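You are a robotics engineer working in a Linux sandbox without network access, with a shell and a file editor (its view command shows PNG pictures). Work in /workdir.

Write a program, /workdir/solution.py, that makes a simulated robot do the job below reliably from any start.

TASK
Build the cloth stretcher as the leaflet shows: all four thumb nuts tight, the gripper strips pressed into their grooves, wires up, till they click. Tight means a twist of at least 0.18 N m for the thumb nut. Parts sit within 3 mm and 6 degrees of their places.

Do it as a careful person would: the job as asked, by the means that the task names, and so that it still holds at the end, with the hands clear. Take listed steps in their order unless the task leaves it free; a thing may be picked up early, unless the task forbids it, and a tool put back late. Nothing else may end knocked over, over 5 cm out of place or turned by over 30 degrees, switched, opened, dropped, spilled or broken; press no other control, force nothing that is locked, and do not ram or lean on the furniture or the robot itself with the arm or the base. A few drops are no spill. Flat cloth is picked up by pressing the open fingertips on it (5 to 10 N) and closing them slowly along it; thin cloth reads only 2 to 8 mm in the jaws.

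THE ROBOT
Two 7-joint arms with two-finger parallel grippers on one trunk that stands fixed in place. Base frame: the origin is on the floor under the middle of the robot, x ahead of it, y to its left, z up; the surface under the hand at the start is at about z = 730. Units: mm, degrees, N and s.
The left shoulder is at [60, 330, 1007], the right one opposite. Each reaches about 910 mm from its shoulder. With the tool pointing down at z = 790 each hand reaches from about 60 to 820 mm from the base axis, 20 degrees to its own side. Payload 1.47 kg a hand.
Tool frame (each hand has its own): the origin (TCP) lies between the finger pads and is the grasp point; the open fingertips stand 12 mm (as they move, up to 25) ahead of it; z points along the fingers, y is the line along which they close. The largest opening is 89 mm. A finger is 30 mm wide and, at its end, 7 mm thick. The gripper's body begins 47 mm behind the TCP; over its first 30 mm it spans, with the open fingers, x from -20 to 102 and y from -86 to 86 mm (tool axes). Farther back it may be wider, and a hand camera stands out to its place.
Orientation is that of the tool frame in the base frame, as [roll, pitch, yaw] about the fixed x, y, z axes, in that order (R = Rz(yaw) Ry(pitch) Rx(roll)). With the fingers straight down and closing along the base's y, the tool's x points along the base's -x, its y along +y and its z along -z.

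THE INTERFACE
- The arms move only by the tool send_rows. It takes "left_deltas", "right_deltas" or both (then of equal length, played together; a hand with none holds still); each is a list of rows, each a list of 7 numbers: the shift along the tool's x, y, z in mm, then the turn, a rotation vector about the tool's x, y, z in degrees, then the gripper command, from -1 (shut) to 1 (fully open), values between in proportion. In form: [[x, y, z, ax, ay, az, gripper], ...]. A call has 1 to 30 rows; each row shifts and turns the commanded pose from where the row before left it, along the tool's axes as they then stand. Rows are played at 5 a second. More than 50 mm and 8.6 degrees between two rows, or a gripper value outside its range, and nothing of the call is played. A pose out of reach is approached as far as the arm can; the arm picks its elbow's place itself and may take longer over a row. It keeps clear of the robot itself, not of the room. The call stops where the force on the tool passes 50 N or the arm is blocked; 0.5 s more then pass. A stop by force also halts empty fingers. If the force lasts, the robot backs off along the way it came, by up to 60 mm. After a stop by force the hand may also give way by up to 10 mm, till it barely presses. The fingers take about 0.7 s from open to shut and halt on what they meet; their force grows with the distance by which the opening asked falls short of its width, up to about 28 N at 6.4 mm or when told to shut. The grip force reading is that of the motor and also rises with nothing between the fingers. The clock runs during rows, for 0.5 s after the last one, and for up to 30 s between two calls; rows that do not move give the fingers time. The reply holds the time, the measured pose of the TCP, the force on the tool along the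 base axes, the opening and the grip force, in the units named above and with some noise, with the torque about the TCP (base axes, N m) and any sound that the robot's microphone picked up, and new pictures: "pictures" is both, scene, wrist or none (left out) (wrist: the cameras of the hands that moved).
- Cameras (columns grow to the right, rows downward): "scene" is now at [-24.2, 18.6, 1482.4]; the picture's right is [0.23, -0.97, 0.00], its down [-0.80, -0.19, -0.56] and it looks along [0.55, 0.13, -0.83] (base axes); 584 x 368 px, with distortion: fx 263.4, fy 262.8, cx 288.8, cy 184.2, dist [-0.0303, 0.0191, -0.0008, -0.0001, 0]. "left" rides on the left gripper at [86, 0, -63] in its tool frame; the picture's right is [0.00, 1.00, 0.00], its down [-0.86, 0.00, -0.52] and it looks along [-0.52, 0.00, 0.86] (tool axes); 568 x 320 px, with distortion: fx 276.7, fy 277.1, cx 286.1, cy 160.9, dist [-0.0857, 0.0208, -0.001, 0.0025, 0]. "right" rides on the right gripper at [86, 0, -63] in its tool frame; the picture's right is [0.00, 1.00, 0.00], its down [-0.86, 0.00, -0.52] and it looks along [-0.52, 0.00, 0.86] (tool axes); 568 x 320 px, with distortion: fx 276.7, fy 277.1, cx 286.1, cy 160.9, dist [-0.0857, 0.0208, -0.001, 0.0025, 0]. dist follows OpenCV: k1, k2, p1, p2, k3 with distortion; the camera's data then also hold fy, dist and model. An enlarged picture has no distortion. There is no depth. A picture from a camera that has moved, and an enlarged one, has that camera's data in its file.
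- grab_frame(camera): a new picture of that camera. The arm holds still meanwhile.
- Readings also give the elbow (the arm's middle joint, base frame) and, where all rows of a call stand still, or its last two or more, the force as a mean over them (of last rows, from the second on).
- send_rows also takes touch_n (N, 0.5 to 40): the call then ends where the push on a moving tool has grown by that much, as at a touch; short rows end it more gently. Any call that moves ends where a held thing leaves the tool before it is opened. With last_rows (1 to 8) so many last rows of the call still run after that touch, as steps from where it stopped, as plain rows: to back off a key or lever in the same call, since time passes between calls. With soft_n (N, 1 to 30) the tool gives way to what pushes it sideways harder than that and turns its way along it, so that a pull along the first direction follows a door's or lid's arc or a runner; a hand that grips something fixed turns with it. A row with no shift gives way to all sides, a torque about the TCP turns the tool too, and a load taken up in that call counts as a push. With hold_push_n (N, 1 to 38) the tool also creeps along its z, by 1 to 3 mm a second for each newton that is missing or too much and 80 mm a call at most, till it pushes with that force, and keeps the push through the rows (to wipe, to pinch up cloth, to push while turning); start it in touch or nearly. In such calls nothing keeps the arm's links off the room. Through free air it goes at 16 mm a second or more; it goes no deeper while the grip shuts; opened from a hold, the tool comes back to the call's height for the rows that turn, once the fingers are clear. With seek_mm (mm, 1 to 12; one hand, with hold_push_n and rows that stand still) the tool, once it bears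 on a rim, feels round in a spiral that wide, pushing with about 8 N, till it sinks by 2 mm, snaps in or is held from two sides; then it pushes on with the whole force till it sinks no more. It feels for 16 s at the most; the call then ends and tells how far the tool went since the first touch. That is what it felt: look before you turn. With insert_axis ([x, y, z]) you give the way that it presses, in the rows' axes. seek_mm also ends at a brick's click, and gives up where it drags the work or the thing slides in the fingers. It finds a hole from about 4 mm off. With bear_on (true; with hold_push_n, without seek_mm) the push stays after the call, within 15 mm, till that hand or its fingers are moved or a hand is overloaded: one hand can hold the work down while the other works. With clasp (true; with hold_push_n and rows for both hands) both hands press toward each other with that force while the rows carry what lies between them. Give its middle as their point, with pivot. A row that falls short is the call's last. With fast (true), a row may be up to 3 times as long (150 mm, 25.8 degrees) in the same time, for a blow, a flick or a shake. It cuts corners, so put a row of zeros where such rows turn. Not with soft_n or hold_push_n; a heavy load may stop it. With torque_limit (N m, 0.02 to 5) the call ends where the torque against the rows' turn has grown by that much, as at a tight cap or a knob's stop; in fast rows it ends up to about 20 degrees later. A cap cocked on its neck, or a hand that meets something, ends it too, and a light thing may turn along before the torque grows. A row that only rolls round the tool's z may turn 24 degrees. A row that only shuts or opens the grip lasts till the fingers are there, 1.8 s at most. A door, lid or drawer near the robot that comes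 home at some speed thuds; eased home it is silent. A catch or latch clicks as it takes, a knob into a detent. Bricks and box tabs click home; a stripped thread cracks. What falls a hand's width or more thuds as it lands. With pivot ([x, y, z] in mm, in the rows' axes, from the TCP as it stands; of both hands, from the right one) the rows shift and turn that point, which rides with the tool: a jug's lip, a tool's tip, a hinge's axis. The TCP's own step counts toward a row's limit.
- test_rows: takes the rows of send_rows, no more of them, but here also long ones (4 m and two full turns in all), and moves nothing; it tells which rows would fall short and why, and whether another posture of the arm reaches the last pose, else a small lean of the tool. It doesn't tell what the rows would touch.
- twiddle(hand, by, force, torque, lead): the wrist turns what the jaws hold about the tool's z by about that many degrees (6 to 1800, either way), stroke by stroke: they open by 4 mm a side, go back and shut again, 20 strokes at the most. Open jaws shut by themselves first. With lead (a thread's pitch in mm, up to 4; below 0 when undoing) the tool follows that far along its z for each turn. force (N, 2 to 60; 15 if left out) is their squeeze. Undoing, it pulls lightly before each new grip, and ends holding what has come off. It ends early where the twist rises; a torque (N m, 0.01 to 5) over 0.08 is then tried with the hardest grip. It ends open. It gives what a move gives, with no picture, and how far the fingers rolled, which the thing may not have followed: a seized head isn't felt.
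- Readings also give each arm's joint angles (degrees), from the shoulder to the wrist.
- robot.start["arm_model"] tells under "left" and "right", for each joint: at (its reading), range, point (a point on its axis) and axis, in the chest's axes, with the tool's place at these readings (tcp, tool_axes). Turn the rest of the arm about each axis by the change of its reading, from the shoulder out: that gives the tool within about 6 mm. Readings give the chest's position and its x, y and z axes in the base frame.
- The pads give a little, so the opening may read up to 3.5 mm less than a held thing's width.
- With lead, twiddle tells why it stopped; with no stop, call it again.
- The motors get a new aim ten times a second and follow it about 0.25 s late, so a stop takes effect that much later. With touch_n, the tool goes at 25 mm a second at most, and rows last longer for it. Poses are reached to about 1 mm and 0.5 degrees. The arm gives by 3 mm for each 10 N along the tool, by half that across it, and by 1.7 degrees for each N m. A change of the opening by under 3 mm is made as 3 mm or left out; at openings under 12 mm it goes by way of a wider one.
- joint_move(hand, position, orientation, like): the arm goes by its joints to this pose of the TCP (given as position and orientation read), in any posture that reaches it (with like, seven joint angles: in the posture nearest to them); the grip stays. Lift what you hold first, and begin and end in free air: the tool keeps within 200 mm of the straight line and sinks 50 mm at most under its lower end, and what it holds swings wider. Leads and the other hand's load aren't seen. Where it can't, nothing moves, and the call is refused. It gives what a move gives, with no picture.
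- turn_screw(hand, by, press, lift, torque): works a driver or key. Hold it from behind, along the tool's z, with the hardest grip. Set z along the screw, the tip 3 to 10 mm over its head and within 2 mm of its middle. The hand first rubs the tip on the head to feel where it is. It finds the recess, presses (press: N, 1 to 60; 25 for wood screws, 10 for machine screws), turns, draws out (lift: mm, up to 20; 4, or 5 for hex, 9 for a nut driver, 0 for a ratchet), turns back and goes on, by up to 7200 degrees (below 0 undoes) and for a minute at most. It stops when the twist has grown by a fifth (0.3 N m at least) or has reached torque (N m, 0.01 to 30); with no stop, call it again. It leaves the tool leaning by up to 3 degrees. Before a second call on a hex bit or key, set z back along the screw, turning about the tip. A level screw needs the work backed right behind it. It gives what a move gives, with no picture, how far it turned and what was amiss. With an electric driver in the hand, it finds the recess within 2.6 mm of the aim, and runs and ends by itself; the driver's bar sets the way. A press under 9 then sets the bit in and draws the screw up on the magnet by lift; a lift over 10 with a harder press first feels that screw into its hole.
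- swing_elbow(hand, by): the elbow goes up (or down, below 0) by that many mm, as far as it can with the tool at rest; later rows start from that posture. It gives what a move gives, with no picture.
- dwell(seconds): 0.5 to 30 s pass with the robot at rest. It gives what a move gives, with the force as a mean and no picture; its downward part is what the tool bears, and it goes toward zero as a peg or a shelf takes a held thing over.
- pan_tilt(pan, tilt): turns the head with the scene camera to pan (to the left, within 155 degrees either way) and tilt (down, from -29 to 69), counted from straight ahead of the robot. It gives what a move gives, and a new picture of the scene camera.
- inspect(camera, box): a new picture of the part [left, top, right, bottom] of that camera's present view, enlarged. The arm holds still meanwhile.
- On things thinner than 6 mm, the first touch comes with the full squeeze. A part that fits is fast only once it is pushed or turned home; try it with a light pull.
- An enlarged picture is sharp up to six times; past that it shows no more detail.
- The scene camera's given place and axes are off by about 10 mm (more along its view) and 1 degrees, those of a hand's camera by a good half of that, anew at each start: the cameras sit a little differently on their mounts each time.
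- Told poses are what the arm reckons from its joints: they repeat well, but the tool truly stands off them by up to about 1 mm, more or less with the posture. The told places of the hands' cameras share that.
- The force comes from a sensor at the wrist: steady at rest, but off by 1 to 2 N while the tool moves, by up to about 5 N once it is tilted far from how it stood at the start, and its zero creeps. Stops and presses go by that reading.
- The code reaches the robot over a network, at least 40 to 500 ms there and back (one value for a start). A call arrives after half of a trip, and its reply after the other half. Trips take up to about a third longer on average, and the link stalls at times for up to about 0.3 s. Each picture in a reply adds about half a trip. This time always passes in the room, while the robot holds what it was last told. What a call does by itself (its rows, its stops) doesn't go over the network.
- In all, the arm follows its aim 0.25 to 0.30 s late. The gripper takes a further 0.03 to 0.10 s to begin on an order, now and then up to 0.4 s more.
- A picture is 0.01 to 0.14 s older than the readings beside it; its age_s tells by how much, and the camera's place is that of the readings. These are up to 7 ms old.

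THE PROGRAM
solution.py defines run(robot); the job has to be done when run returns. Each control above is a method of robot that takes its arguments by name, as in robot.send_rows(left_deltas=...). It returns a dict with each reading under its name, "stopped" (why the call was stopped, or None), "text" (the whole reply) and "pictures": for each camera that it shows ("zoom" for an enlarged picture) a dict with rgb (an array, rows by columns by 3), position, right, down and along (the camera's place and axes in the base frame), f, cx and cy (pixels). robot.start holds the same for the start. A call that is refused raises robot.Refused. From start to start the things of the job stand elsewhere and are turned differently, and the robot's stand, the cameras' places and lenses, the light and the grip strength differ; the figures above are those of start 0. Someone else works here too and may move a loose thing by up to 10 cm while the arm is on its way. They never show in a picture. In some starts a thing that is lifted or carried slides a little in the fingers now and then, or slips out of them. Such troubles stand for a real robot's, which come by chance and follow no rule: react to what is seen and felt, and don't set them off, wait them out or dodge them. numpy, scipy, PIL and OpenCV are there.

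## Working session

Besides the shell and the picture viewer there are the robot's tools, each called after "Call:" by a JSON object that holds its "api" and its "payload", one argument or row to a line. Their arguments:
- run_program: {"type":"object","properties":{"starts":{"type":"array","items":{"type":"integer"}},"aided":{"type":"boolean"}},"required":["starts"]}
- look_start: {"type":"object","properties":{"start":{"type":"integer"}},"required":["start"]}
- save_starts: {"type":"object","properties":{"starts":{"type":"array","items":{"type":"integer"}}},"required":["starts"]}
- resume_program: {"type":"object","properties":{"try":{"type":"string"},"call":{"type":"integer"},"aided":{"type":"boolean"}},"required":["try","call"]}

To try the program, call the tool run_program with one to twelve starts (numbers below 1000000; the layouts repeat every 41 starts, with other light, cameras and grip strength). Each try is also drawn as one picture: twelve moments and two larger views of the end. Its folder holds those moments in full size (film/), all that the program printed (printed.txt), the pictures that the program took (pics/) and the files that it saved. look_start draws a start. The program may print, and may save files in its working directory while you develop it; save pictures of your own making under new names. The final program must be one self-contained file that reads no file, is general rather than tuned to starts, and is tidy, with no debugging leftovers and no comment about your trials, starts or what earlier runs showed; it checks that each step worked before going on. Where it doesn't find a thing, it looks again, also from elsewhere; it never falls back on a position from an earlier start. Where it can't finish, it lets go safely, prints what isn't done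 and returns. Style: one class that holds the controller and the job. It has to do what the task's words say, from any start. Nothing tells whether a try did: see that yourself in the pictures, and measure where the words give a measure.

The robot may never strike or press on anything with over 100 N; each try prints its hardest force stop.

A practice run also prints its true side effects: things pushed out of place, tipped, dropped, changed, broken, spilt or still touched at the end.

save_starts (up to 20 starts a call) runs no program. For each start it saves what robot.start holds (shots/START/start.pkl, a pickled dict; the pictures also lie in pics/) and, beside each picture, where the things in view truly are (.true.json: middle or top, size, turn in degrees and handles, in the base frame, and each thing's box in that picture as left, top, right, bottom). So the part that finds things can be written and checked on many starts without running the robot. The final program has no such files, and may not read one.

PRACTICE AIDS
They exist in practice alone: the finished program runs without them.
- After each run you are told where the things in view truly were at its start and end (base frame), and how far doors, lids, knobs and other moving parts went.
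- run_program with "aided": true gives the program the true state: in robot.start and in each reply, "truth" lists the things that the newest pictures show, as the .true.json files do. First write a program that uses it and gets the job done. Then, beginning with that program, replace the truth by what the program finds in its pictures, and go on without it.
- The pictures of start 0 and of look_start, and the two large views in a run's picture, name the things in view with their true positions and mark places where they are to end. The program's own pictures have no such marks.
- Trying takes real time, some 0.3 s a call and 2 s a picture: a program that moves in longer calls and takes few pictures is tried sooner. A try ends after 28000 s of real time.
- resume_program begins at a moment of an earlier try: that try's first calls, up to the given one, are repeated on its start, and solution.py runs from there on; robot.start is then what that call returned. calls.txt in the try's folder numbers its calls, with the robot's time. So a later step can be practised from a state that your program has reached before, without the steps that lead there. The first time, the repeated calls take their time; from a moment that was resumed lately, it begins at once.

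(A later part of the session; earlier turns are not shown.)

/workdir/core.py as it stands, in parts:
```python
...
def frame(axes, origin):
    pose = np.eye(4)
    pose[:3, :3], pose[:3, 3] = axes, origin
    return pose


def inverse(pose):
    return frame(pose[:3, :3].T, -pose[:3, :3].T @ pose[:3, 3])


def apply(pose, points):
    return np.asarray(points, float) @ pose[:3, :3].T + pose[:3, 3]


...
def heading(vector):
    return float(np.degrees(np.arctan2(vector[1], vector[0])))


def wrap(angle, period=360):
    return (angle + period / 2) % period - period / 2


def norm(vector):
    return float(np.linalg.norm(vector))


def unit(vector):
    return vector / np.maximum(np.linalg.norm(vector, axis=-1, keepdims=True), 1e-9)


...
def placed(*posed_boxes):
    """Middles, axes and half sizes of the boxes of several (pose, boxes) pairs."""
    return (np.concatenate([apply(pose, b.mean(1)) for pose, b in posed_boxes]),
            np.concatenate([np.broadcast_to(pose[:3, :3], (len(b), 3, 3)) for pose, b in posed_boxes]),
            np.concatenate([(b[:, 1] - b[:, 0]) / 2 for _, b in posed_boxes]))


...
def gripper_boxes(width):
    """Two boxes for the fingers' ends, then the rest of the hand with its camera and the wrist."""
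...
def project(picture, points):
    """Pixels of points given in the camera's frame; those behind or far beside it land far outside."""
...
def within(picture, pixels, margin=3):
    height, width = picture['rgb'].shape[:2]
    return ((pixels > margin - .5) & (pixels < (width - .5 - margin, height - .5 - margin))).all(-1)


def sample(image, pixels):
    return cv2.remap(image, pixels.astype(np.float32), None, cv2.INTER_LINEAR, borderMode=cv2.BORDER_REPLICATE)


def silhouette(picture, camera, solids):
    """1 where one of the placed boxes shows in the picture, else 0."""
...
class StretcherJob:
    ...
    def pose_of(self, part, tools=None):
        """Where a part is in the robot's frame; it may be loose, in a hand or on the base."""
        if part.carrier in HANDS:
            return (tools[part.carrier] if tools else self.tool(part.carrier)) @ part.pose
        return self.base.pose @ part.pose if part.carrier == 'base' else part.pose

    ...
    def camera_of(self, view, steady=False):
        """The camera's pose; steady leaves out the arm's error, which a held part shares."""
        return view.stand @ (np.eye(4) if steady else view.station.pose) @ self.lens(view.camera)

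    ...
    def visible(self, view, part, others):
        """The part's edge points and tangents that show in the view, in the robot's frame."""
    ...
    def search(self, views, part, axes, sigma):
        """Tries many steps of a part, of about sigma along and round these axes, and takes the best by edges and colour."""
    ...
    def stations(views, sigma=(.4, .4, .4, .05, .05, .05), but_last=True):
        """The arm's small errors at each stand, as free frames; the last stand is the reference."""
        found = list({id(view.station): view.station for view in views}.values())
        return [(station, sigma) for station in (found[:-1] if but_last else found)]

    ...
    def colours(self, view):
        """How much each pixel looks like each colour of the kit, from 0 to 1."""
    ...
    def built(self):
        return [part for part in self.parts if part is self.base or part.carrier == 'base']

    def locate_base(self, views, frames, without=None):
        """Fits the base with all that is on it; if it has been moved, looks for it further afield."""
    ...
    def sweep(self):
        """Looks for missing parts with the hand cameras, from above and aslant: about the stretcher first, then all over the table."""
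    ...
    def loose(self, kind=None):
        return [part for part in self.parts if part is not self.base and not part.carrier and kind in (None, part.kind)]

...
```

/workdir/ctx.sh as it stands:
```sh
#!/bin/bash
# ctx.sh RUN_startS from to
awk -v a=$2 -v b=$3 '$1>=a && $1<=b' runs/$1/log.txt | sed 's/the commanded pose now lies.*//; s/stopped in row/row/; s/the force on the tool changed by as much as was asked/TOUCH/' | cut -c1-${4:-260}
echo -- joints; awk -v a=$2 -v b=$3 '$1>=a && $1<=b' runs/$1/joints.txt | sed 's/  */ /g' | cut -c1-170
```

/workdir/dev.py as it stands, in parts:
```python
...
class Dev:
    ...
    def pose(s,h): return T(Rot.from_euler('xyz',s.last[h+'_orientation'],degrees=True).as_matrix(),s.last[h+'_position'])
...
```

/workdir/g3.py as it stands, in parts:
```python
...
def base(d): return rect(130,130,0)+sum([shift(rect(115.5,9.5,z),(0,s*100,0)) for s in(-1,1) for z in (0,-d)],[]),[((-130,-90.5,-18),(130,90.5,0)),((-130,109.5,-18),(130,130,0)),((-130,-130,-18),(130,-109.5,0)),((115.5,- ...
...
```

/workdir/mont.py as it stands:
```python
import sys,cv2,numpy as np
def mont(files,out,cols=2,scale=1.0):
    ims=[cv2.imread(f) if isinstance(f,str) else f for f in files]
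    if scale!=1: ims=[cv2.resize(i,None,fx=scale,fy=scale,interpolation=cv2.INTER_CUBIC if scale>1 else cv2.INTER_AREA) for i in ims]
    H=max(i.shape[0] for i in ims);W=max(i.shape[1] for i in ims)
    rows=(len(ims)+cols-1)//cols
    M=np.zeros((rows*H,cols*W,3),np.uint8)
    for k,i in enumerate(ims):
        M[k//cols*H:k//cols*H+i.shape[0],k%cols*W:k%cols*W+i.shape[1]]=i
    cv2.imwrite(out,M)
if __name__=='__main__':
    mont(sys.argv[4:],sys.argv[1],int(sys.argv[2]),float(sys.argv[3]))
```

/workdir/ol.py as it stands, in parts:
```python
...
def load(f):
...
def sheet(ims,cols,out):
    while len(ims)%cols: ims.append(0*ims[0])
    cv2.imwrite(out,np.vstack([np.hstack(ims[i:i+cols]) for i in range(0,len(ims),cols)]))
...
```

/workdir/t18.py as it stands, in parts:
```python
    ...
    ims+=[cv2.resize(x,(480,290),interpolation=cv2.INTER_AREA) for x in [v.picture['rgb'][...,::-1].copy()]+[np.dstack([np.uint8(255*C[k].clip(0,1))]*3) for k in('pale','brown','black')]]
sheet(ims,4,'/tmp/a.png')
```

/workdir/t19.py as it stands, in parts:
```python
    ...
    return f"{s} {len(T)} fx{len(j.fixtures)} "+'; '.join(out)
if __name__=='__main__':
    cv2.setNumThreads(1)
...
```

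```bash
cd /workdir; cat > sd.py <<'E'
"""events after drops"""
import sys,re,glob
for d in sorted(glob.glob(f'runs/{sys.argv[1]}_start*'),key=lambda d:int(d.split('start')[1])):
    out=[];on=False
    for l in open(d+'/log.txt'):
        w=l.split();n=w[0] if w else ''
        if len(w)<3: continue
        k=w[2]
        if k=='DROP' or 'slipped' in l: on=True;out.append(f"\n  {n} "+' '.join(w[2:]).replace('at [ ','[').replace('at [','['))
        elif not on: 
            if k=='TROUBLE': out.append(f"\n  {n} T:"+' '.join(w[3:9]))
            continue
        elif k=='SWEEP': out.append(f'{n}SW')
        elif k=='swept': out.append('f' if 'kind' in l else '.')
        elif k=='identify':
            m=re.search(r'pose=\[(.*?)\] tint=([\d.]+)\} \{share=([\d.]+).*tilt ([\d.]+)',l);p=[float(x) for x in m[1].split()]
            out.append(f"{n}id({p[0]:.0f},{p[1]:.0f},{p[2]:.0f} t{float(m[4]):.0f} c{m[2][1:]} s{m[3][1:]})")
        elif k in('DRAG','ROLL','take','STOPPED','END'): out.append(k)
        elif k=='aside': out.append('a'+w[3][0])
        elif k=='TROUBLE' and 'purpose' not in l: out.append("T:"+'_'.join(w[3:10]))
        elif k=='confirm': out.append('OK');on=False
        elif 'force on the tool passed' in l: out.append('FORCE')
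    print(d[5:],'\n'.join(x[:int(sys.argv[2])] for x in ' '.join(out).split('\n')))
E
python3 sd.py 032 420
```

```text
032_start41 
  155 DROP brace [-0.05 -0.13 129.14] OK 
  323 T:the nut is no longer where 
  353 DROP nut [-93.68 -120.29 144.51] 370id(466,-20,745 t48 c.91 s.81) 375id(466,-20,749 t48 c.85 s.81) take aT 397id(528,-38,752 t180 c.89 s.94) take aT 422id(528,-55,738 t0 c.89 s.96) 430id(527,-55,738 t0 c.89 s.95) take OK 
  610 DROP nut [66.33 -122.05 144.42] 641id(320,-329,809 t54 c.51 s.64) 645id(398,-322,748 t112 c.71 s.56) DRAG aT 658id(346,-346,772 t71 c.00 s.70) T:no_nut_lies_where_one_was_seen 674id(393,-309,741 t82 c.30 s.47) T:no_nut_lies_where_one_was_seen 686SW . f 718id(327,-361,816 t40 c.98 s.67) 722id(288,-315,822 t43 c.99 s.69) f 744id(604,8,751 t92 c.80 s.96) take aT 763id(531,-39,739 t0 c.93 s.94) take OK 
  967 DROP strip [101.5 -0.51 145.08] 982SW . . . f 1040id(367,168,739 t88 c.58 s.44) . . . . . . . 1142SW . . . . . . . . f 1272id(656,-325,742 t137 c.61 s.55) 1276id(653,-324,744 t88 c.56 s.60) ROLL take T:the_strip_is_no_longer_where_it 1290SW . . . f STOPPED
032_start42 
  329 DROP cross rail [-99.15 -0.42 132.72] 341SW . . . . . . . . . . . 501id(280,-165,738 t0 c.95 s.87) 511SW . . . . . . . . . . . T:no_loose_cross_rail_is_in_sight 676SW . . . . . . . . . . . 838SW . . . . . . . . . . . T:no_loose_cross_rail_is_in_sight 1002SW . . . . . . . . . . . 1162id(279,-165,738 t0 c.94 s.80) 1172SW . . . . . . . . . . . T:no_loose_cross_rail_is_in_sight 1337SW . STOPPED
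032_start46 
  114 DROP cheek [9.49 37.49 137.93] 129SW f 148id(677,-16,755 t0 c.65 s.80) 156id(676,-15,754 t0 c.69 s.85) 165id(678,-16,755 t0 c.65 s.84) take OK 
  331 DROP cross rail [110.35 27.48 142.78] 343SW . . . . . . . . . . . 501SW . . . . . . . . . . . T:no_loose_cross_rail_is_in_sight 655SW . . . . . . . . . . . 810SW . . . . . . . . . . . T:no_loose_cross_rail_is_in_sight 964SW . f 997id(781,-24,737 t0 c.22 s.19) . . . . . . . . . 1125SW . . . . . . . . . . . T:no_loose_cross_rail_is_in_sight 1282SW . . . . . STOPPED
032_start49 
  251 T:the side rail is no longer 
  276 DROP side rail [-0.81 -100.06 135.94] 288SW f 305id(410,-84,774 t180 c.96 s.77) 309id(405,-90,832 t3 c.84 s.00) take aT 330id(252,265,738 t0 c.00 s.99) take OK 
  450 DROP nut [-99.65 -100.78 133.1 ] 469id(221,-166,733 t46 c.58 s.61) DRAG aF T:there_is_no_way_to_take_the 488id(707,-322,731 t0 c.98 s.89) take T:the_nut_does_not_go_into_its OK 
  711 DROP nut [99.89 99.41 144.29] 727id(180,-201,785 t86 c.00 s.46) T:no_nut_lies_where_one_was_seen 743id(227,-167,741 t73 c.49 s.59) DRAG aF T:there_is_no_way_to_take_the 762id(189,-155,802 t94 c.98 s.54) T:no_nut_lies_where_one_was_seen 774SW f 791id(497,107,756 t0 c.00 s.00) f 812id(384,-473,739 t87 c.90 s.76) 816id(383,-473,742 t87 c.86 s.73) DRAG aT 829id(391,-470,753 t96 c.76 s.54) T:no_nut_lies_where_one_wa
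032_start51 
  110 T:no cheek lies where one was 
  140 T:the fingers did not close well 
  282 DROP brace [3.2 68.1 141.02] 297SW . . . . . . . . . . . 452SW . . . . . . . . . . . T:no_loose_brace_is_in_sight 609SW . . . . . . . . . . . 765SW . . . . . . . . . . . T:no_loose_brace_is_in_sight 923SW . . . . . . . . . . . 1078SW . . . . . . . . . . . T:no_loose_brace_is_in_sight 1235SW . . . . . . . . . STOPPED
032_start54 
  506 DROP brace [-0.07 -0.5 140.68] 518SW . . . . . . . . . f 656id(456,426,730 t0 c.49 s.34) . 680SW . . . . . . . . . f 812id(456,328,730 t0 c.28 s.28) . T:no_loose_brace_is_in_sight 838SW . . . . . . . . . . f 981id(835,447,738 t1 c.33 s.68) 994SW . . . . . f 1077id(629,201,890 t160 c.88 s.43) . . . . f 1141id(650,560,746 t90 c.31 s.32) T:no_loose_brace_is_in_sight 1156SW . . . . . f 1239id(675,236,837 t49 c.73 s
032_start55 
  158 DROP brace [0.48 70.7 141.01] 171SW . . . . . . . . . . . 331SW . . . f 390id(635,148,756 t0 c.13 s.23) . . . . . . . T:no_loose_brace_is_in_sight 503SW . . . f 562id(667,91,738 t0 c.00 s.24) . . . . . . . 673SW . . . f 732id(589,263,738 t0 c.25 s.24) . . . . . . . T:no_loose_brace_is_in_sight 844SW . . . . . . . . . . . 1007SW . . . f 1066id(626,163,756 t0 c.12 s.23) . . . . . . . T:no_loose_brace_is_in_sight 
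032_start56 
  110 DROP cheek [-0.26 -100.48 29.37] OK 
  210 DROP cross rail [-84.59 8.29 168.62] 222SW . . . . . . . . . . . 384SW . . . . . . . . . . . T:no_loose_cross_rail_is_in_sight 552SW . . . . . . . . . . . 717SW . . . . . . . . . . . T:no_loose_cross_rail_is_in_sight 884SW . . . . . . . . . . . 1042id(329,-19,738 t0 c.99 s.90) 1052SW . . . . . . . . . . . T:no_loose_cross_rail_is_in_sight 1215SW . . . . . . . . . STOPPED
032_start58 
  225 DROP brace [2.86 67.25 140.42] 237SW . . . . . . . . . . . 392SW . . . . . . . . . . . T:no_loose_brace_is_in_sight 545SW . . . . . . . . . . . 697SW . . . . . . . . . . . T:no_loose_brace_is_in_sight 848SW . . . . . . . . . . . 1000SW . . . . . . . . . . . T:no_loose_brace_is_in_sight 1151SW . . . . . . . . . . . 1303SW . . . STOPPED
032_start60 
  117 DROP cheek [18.52 -45.39 129.65] 132SW . . . . . . f 237id(688,-76,756 t0 c.65 s.91) 245id(688,-77,756 t0 c.66 s.85) 249id(688,-77,756 t0 c.65 s.94) DRAG aT 262id(631,-58,856 t180 c.34 s.25) T:no_cheek_lies_where_one_was_seen 277SW . f 308id(439,-481,830 t180 c.98 s.51) . . . f 369id(688,-76,756 t0 c.65 s.93) 377id(688,-77,756 t0 c.66 s.91) 381id(688,-77,756 t0 c.65 s.93) DRAG aT 395id(672,-60,856 t180 c.37 s.3
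```

```bash
cd /workdir && cat > t22.py <<'E'
from ol import *
CASES=[(41,982,'strip'),(42,341,'cross rail'),(46,343,'cross rail'),(51,297,'brace'),(54,518,'brace'),(55,171,'brace'),(56,222,'cross rail'),(58,237,'brace'),(49,774,'nut'),(60,132,'cheek'),(41,686,'nut'),(46,129,'cheek'),(49,288,'side rail')]
def case(s,n,k=0,run='032'):
    fs=[f for f in sorted(glob.glob(f'runs/{run}_start{s}/st/*sweep.pkl')) if int(f.split('/')[-1][:4])>n];return load(fs[k])
if __name__=='__main__':
    ims=[]
    for s,n,kind in CASES[:10]:
        j,V=case(s,n)
        for v in V[4:6]:
            cam=j.camera_of(v);c=project(v.picture,apply(inverse(cam),j.base.pose[:3,3]+40*UP)[None])[0]
            im=cv2.getRectSubPix(np.ascontiguousarray(v.picture['rgb'][...,::-1]),(330,300),tuple(c))
            cv2.putText(im,f'{s} {kind}',(3,14),0,.5,(0,255,255),1);ims.append(im)
    sheet(ims,5 if 0 else 4,'/tmp/a.png')
E
python3 t22.py
```

```text
(no output)
```

View /tmp/a.png

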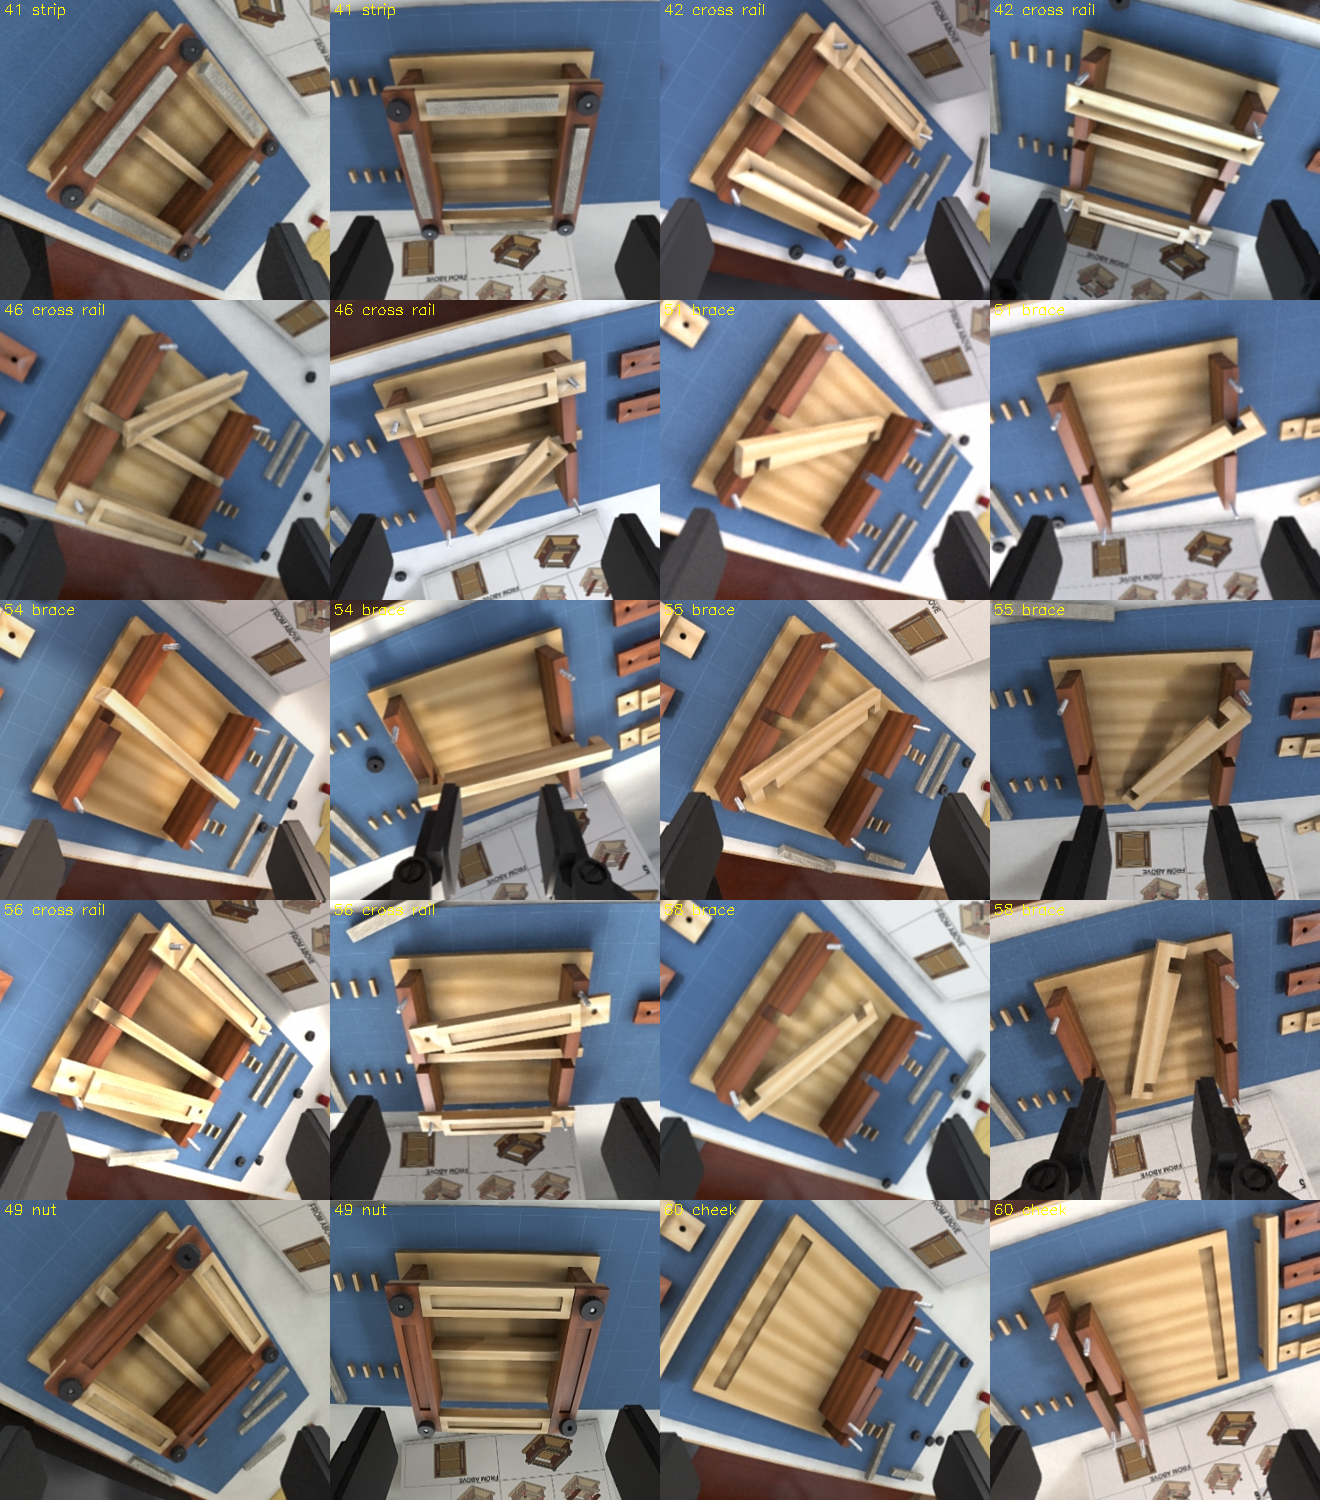

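```bash
cd /workdir && ./ctx.sh 032_start60 249 258 220; sed -n 250,259p runs/032_start60/calls.txt | tr '\n' ';'; awk '$1>=250 && $1<=258' runs/032_start60/res.txt; python3 mont.py /tmp/a.png 4 .8 runs/032_start41/ov/064[15]_id_0.jpg runs/032_start41/ov/0718_id_?.jpg runs/032_start49/ov/0469_id_0.jpg runs/032_start49/ov/0812_id_0.jpg runs/032_start49/ov/0791_id_?.jpg runs/032_start49/ov/0309_id_?.jpg runs/032_start51/ov/0110_id_?.jpg runs/032_start41/ov/1276_id_?.jpg runs/032_start60/ov/0262_id_?.jpg
```

```text
249 t420 identify {kind=cheek pose=[687.83 -76.76 755.98  -0.01  -0.     2.7 ] tint=0.65} {share=0.94 count=557} tilt 0.01
249 t420 ASIDE cheek
249 t420 way_down cpu 0.22
249 t420 DRAG cheek
252 t428  > send_rows {'touch_n': 4} row 7 (right hand): TOUCH; 
254 t433 aside True
255 t438 UNWIND right (-26.80 -32.40 -22.60 135.40 -12.40 75.10 12.00)
-- joints
250 right [19.3 47.5 4.7 58.4 -3.3 74.3 20.6] 1166.2 [677.02 21.97 900.14 0. 0. -19.28] 7 [ 0.96 -0. ]
255 right [-26.8 -32.4 -22.6 135.4 -12.4 75.1 12. ] 1279.9 [ 330. -55. 1019.98 0. 0. 0. ] 73 [ 0.96 -0. ]
250 424.4 s send_rows;251 425.9 s send_rows;252 427.9 s send_rows;253 431.2 s send_rows;254 433.2 s send_rows;255 437.5 s send_rows;256 438.6 s send_rows;257 440.0 s joint_move;258 440.9 s send_rows;259 444.9 s send_rows;250.00 1.00 0.77 -0.54 0.46 0.19 0.21 0.10 -1.10 0.40 -0.60 -0.04 -0.13 0.07
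251.00 0.00 0.57 -0.04 0.16 0.00 -0.10 0.20 0.00 -0.40 0.30 0.07 -0.01 0.00
253.00 0.00 0.19 -0.14 0.22 0.13 -0.04 0.12 0.10 -0.50 0.10 0.08 0.01 0.00
254.00 0.00 0.39 -0.14 0.36 0.13 -0.02 0.08 0.30 -0.30 0.10 0.05 0.03 0.00
255.00 1.00 -0.88 1.22 0.02 -0.22 -0.03 -0.00 0.30 -0.10 -0.10 0.03 0.03 0.00
256.00 0.00 0.10 -0.10 0.20 0.08 0.06 0.10 0.00 0.00 0.50 -0.01 0.01 0.00
258.00 0.00 -0.10 0.00 0.30 -0.08 -0.06 0.00 -0.20 0.10 0.60 -0.03 -0.01 0.00
```

View /tmp/a.png

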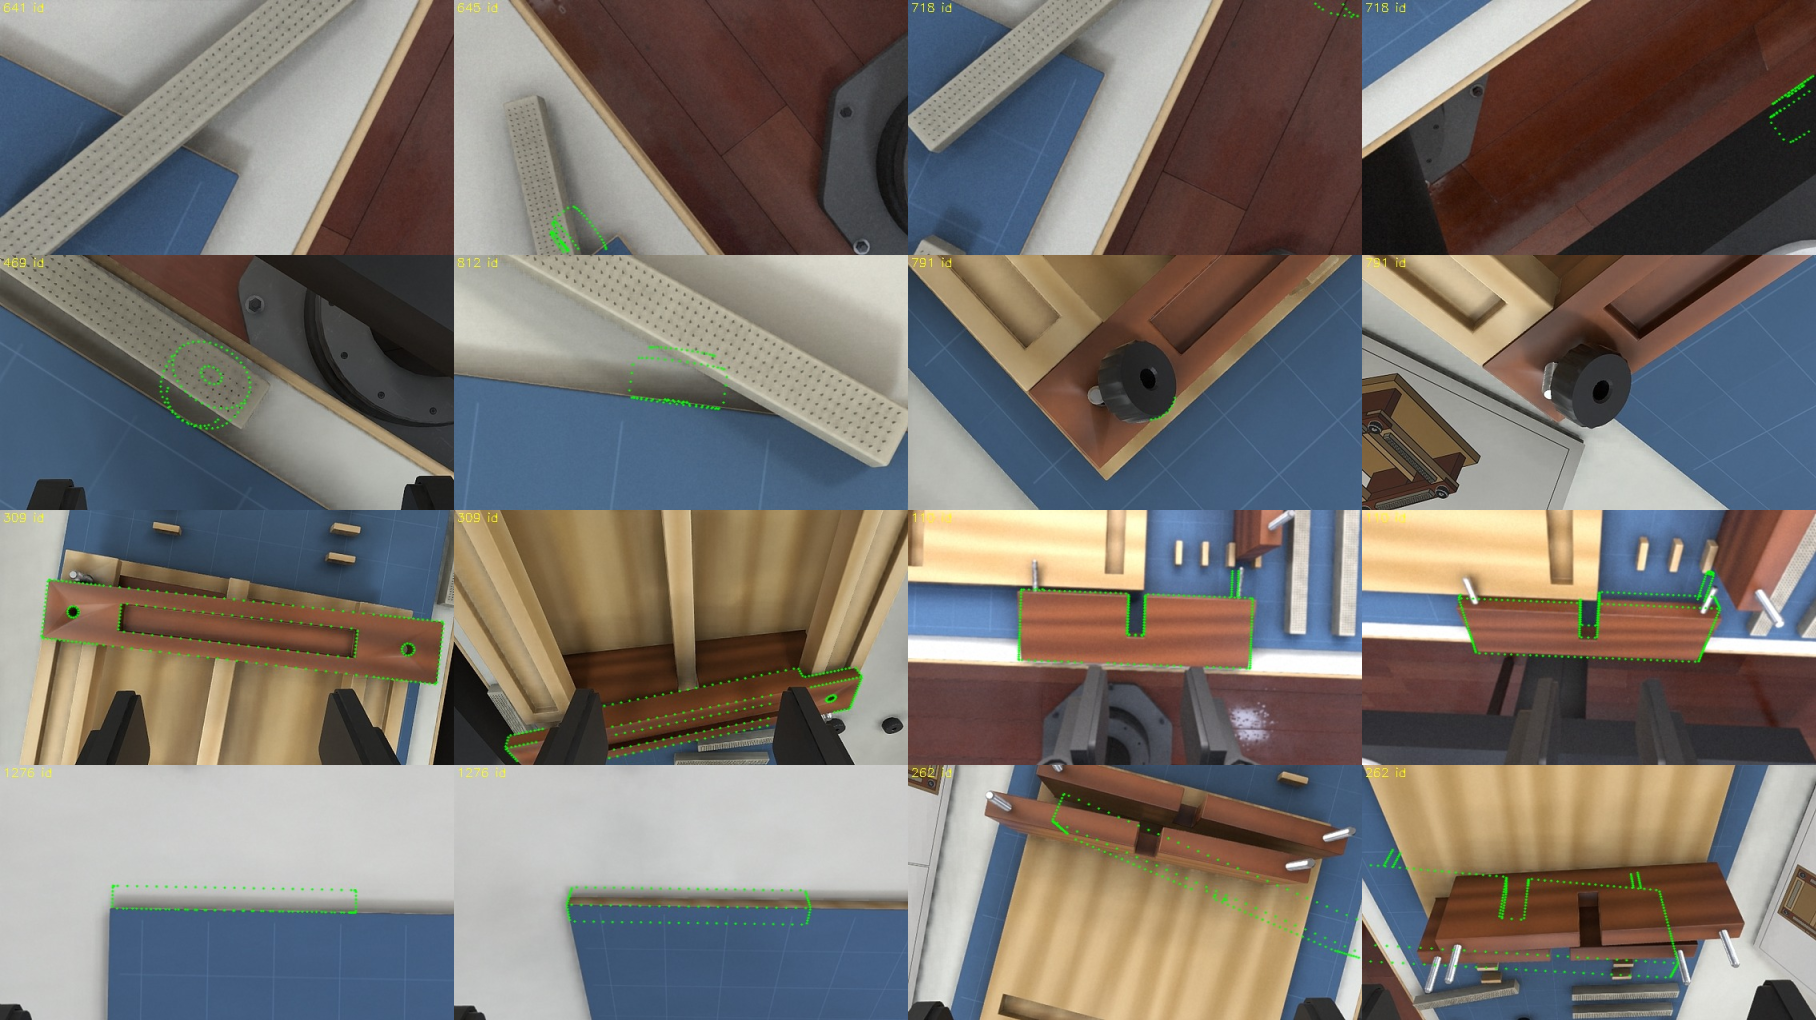

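```bash
cd /workdir && cat > t23.py <<'E'
from t22 import *
import multiprocessing as mp
TRUE={(41,982):(664,145,841,-88),(42,341):(389,-77,816,87),(46,343):(693,5,787,-43),(51,297):(623,66,801,-56),(54,518):(663,152,834,80),(55,171):(522,71,798,-38),(56,222):(446,108,825,-81),(58,237):(640,44,764,-22),(49,774):(498,98,845,0),(60,132):(687,-77,791,3),(41,686):(604,8,751,0),(46,129):(678,-16,790,0),(49,288):(405,-90,841,0)}
def clues(self,view,kind):
    """Maps of what the known parts do not explain in a view: the kind's colour, and edges with their doubled angle."""
    shape,picture,camera=SHAPES[kind],view.picture,self.camera_of(view)
    known=[part for part in self.parts if part.carrier not in HANDS]
    others=[(view.tools[hand],gripper_boxes(view.widths[hand])+[[-3],[3]]) for hand in HANDS]+[(f.pose,f.boxes) for f in self.fixtures if f.boxes is LEAFLET]
    others+=[(part.pose,part.shape.bulk+[[-2],[2]]) for part in self.loose()]
    free=1-silhouette(picture,camera,placed(*others))
    alike=silhouette(picture,camera,placed(*others,*[(self.pose_of(part),part.shape.bulk+[[-1],[1]]) for part in known if part.shape.colour==shape.colour]))
    colour=self.colours(view)[shape.colour].clip(0,1)*free
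    scale=picture['f']/norm(camera[:3,3]-self.base.pose[:3,3])
    log=np.log(cv2.GaussianBlur(picture['rgb'].astype(np.float32),(0,0),.8)+35)
    dx,dy=(cv2.Sobel(log,-1,*order) for order in((1,0),(0,1)))
    edges=cv2.Canny(np.int16(1000*dx),np.int16(1000*dy),70,140,L2gradient=True)//255*free
    for part in self.built():
        points,tangents,_=self.visible(view,part,self.built())
        dashes=project(picture,apply(inverse(camera),points[:,None]+tangents[:,None]*[[-5],[5]]))
        cv2.polylines(edges,list(np.int32(dashes.round())),False,0,3)
    doubled=unit(np.dstack([(dy*dy-dx*dx).sum(2),-2*(dx*dy).sum(2)]))*edges[...,None]
    small,large=(cv2.morphologyEx(colour*(1-alike),cv2.MORPH_OPEN,np.ones((int(size*scale)|1,)*2)) for size in(7,1.6*shape.size[1:].max()))
    return np.dstack([colour,small-large,doubled]).astype(np.float32),scale
def triangulate(self,views,kind,middle,span,count):
    shape,chance=SHAPES[kind],np.random.default_rng(0)
    maps=[clues(self,view,kind) for view in views]
    along=np.linspace(-.46,.46,7)*shape.size[0]
    marks=np.array([[(x,y*shape.size[1]/2,z*shape.size[2]/2) for x in along] for y,z in((0,0),(1,1),(1,-1),(-1,1),(-1,-1))])
    def score(states,blur):
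        axes=Rotation.from_euler('xyz',states[:,3:],degrees=True).as_matrix().astype(np.float32)
        lines=marks if blur<7 else marks[:1]
        points=np.einsum('nij,lkj->nlki',axes,np.float32(lines))+np.float32(states[:,None,None,:3])
        stands={}
        for view,(clue,scale) in zip(views,maps):
            pixels=project(view.picture,apply(inverse(self.camera_of(view)),points))
            image=cv2.GaussianBlur(clue,(0,0),blur*scale)
            seen=np.concatenate([sample(image,p.reshape(len(p),-1,2)) for p in np.array_split(pixels,len(pixels)//30000+1)]).reshape(*pixels.shape[:3],4)*within(view.picture,pixels)[...,None]
            x,y=np.moveaxis(unit(pixels[:,:,-1:]-pixels[:,:,:1]),-1,0)
            edge=(2.5*blur*scale*(seen[...,2]*(x*x-y*y)+seen[...,3]*2*x*y))
            edge=np.clip(edge,0,1.5)[:,0]/1.5 if blur>=7 else np.clip(edge[:,1:],0,1).mean(1)*1.5
            vote=np.minimum(1.5*seen[:,0,:,0],1)*edge+.7*seen[:,0,:,1]
            stands[id(view.station)]=np.maximum(stands.get(id(view.station),0),vote)
        return sum(stands.values()).mean(1)/len(stands)
    low=np.r_[np.subtract(middle,span),self.table+6,-90,-40,-90];high=np.r_[np.add(middle,span),self.table+135,90,40,90]
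    states=chance.uniform(low,high,(N0,6));match=score(states,9)
    def best(states,match,count,room):
        keep=[];match=match.copy()
        for _ in range(count):
            k=match.argmax();keep.append(k)
            match[(abs(states-states[k])<np.array([room,room,room,999,room/2,room/2])).all(1)]=-1
        return states[keep]
    for blur,spread,n in((7,1,150),(4,.6,60),(2.5,.3,30),(1.5,.15,12)):
        seeds=best(states,match,n,14)
        states=np.repeat(seeds,12000//n,0)
        noise=chance.standard_normal(states.shape)*spread
        states=states+noise*(7,7,7,50,5,5)
        states[:,:2]+=chance.standard_normal((len(states),1))*spread*.12*shape.size[0]*np.c_[np.cos(np.radians(states[:,5])),np.sin(np.radians(states[:,5]))]
        match=score(states,blur)
    out=best(states,match,count,14)
    return [Spot(frame(Rotation.from_euler('xyz',s[3:],degrees=True).as_matrix(),s[:3]),m,True) for s,m in zip(out,score(out,1.5))]
N0=120000
def one(c):
    s,n,kind=c;j,V=case(s,n);T=TRUE[s,n];j.note=lambda *a:0
    j.locate_base(V,[(j.base,(2,2,.5,.1,.1,.5)),*j.stations(V)])
    t=time.process_time();sp=triangulate(j,V,kind,j.base.pose[:2,3],(200,200),4)
    return f"{s} {kind} {time.process_time()-t:.0f}s "+' | '.join(f"m{x.match:.2f} d{norm(x.pose[:3,3]-T[:3]):.0f} y{wrap(heading(x.pose[:3,0])-T[3],180):.0f} p{np.degrees(np.arcsin(x.pose[2,0])):.0f}" for x in sp)
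if __name__=='__main__':
    cv2.setNumThreads(1)
    with mp.Pool(2) as P:
        for r in P.imap(one,[c for c in CASES if c[2]!='nut']): print(r,flush=True)
    ims=[]
    for s,n,kind in [CASES[k] for k in(0,2,7)]:
        j,V=case(s,n)
        for v in (V[0],V[4],V[5]):
            m,_=clues(j,v,kind);ims.append(np.uint8(np.dstack([m[...,0]*120,m[...,1]*255,np.hypot(m[...,2],m[...,3])*255]))[:320,:568])
    sheet(ims,3,'/tmp/a.png')
E
export OMP_NUM_THREADS=1 OPENBLAS_NUM_THREADS=1; time python3 t23.py
```

```text
41 strip 3s m0.90 d303 y-2 p-1 | m0.89 d314 y-2 p-1 | m0.87 d303 y-2 p-1 | m0.87 d307 y-2 p-2
42 cross rail 3s m0.91 d16 y1 p-4 | m0.89 d11 y1 p5 | m0.87 d11 y-0 p3 | m0.86 d17 y1 p-1
46 cross rail 2s m1.09 d6 y1 p-12 | m0.95 d28 y1 p-14 | m0.95 d18 y6 p-22 | m0.92 d18 y2 p-14
51 brace 2s m0.82 d13 y-2 p-18 | m0.80 d39 y-3 p-15 | m0.80 d10 y1 p-21 | m0.78 d37 y-3 p-24
54 brace 2s m0.92 d7 y-0 p-1 | m0.85 d23 y-0 p17 | m0.82 d57 y4 p-31 | m0.82 d52 y3 p28
55 brace 2s m0.88 d39 y1 p-13 | m0.87 d18 y-1 p-16 | m0.85 d17 y-1 p-15 | m0.84 d18 y-3 p-12
56 cross rail 2s m0.78 d11 y0 p4 | m0.77 d45 y-9 p-23 | m0.76 d50 y-10 p35 | m0.76 d61 y-13 p-40
58 brace 2s m0.98 d16 y0 p1 | m0.88 d45 y0 p1 | m0.85 d31 y1 p-2 | m0.85 d20 y3 p-7
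60 cheek 2s m1.19 d15 y1 p2 | m1.19 d21 y-1 p-2 | m1.14 d8 y-3 p-12 | m1.13 d5 y-0 p1
46 cheek 2s m1.29 d14 y-1 p-11 | m1.29 d23 y-2 p-4 | m1.27 d7 y-0 p-13 | m1.23 d29 y-2 p-12
49 side rail 2s m0.74 d16 y5 p-9 | m0.74 d21 y4 p-10 | m0.72 d10 y3 p-18 | m0.71 d23 y5 p-8Traceback (most recent call last):
  File "/workdir/t23.py", line 76, in <module>
    sheet(ims,3,'/tmp/a.png')
    ~~~~~^^^^^^^^^^^^^^^^^^^^
  File "/workdir/ol.py", line 31, in sheet
    cv2.imwrite(out,np.vstack([np.hstack(ims[i:i+cols]) for i in range(0,len(ims),cols)]))
                               ~~~~~~~~~^^^^^^^^^^^^^^^
    return _nx.concatenate(arrs, 1, dtype=dtype, casting=casting)
           ~~~~~~~~~~~~~~~^^^^^^^^^^^^^^^^^^^^^^^^^^^^^^^^^^^^^^^
ValueError: all the input array dimensions except for the concatenation axis must match exactly, but along dimension 0, the array at index 0 has size 319 and the array at index 1 has size 320

real	0m16.720s
user	0m28.935s
sys	0m1.088s
```

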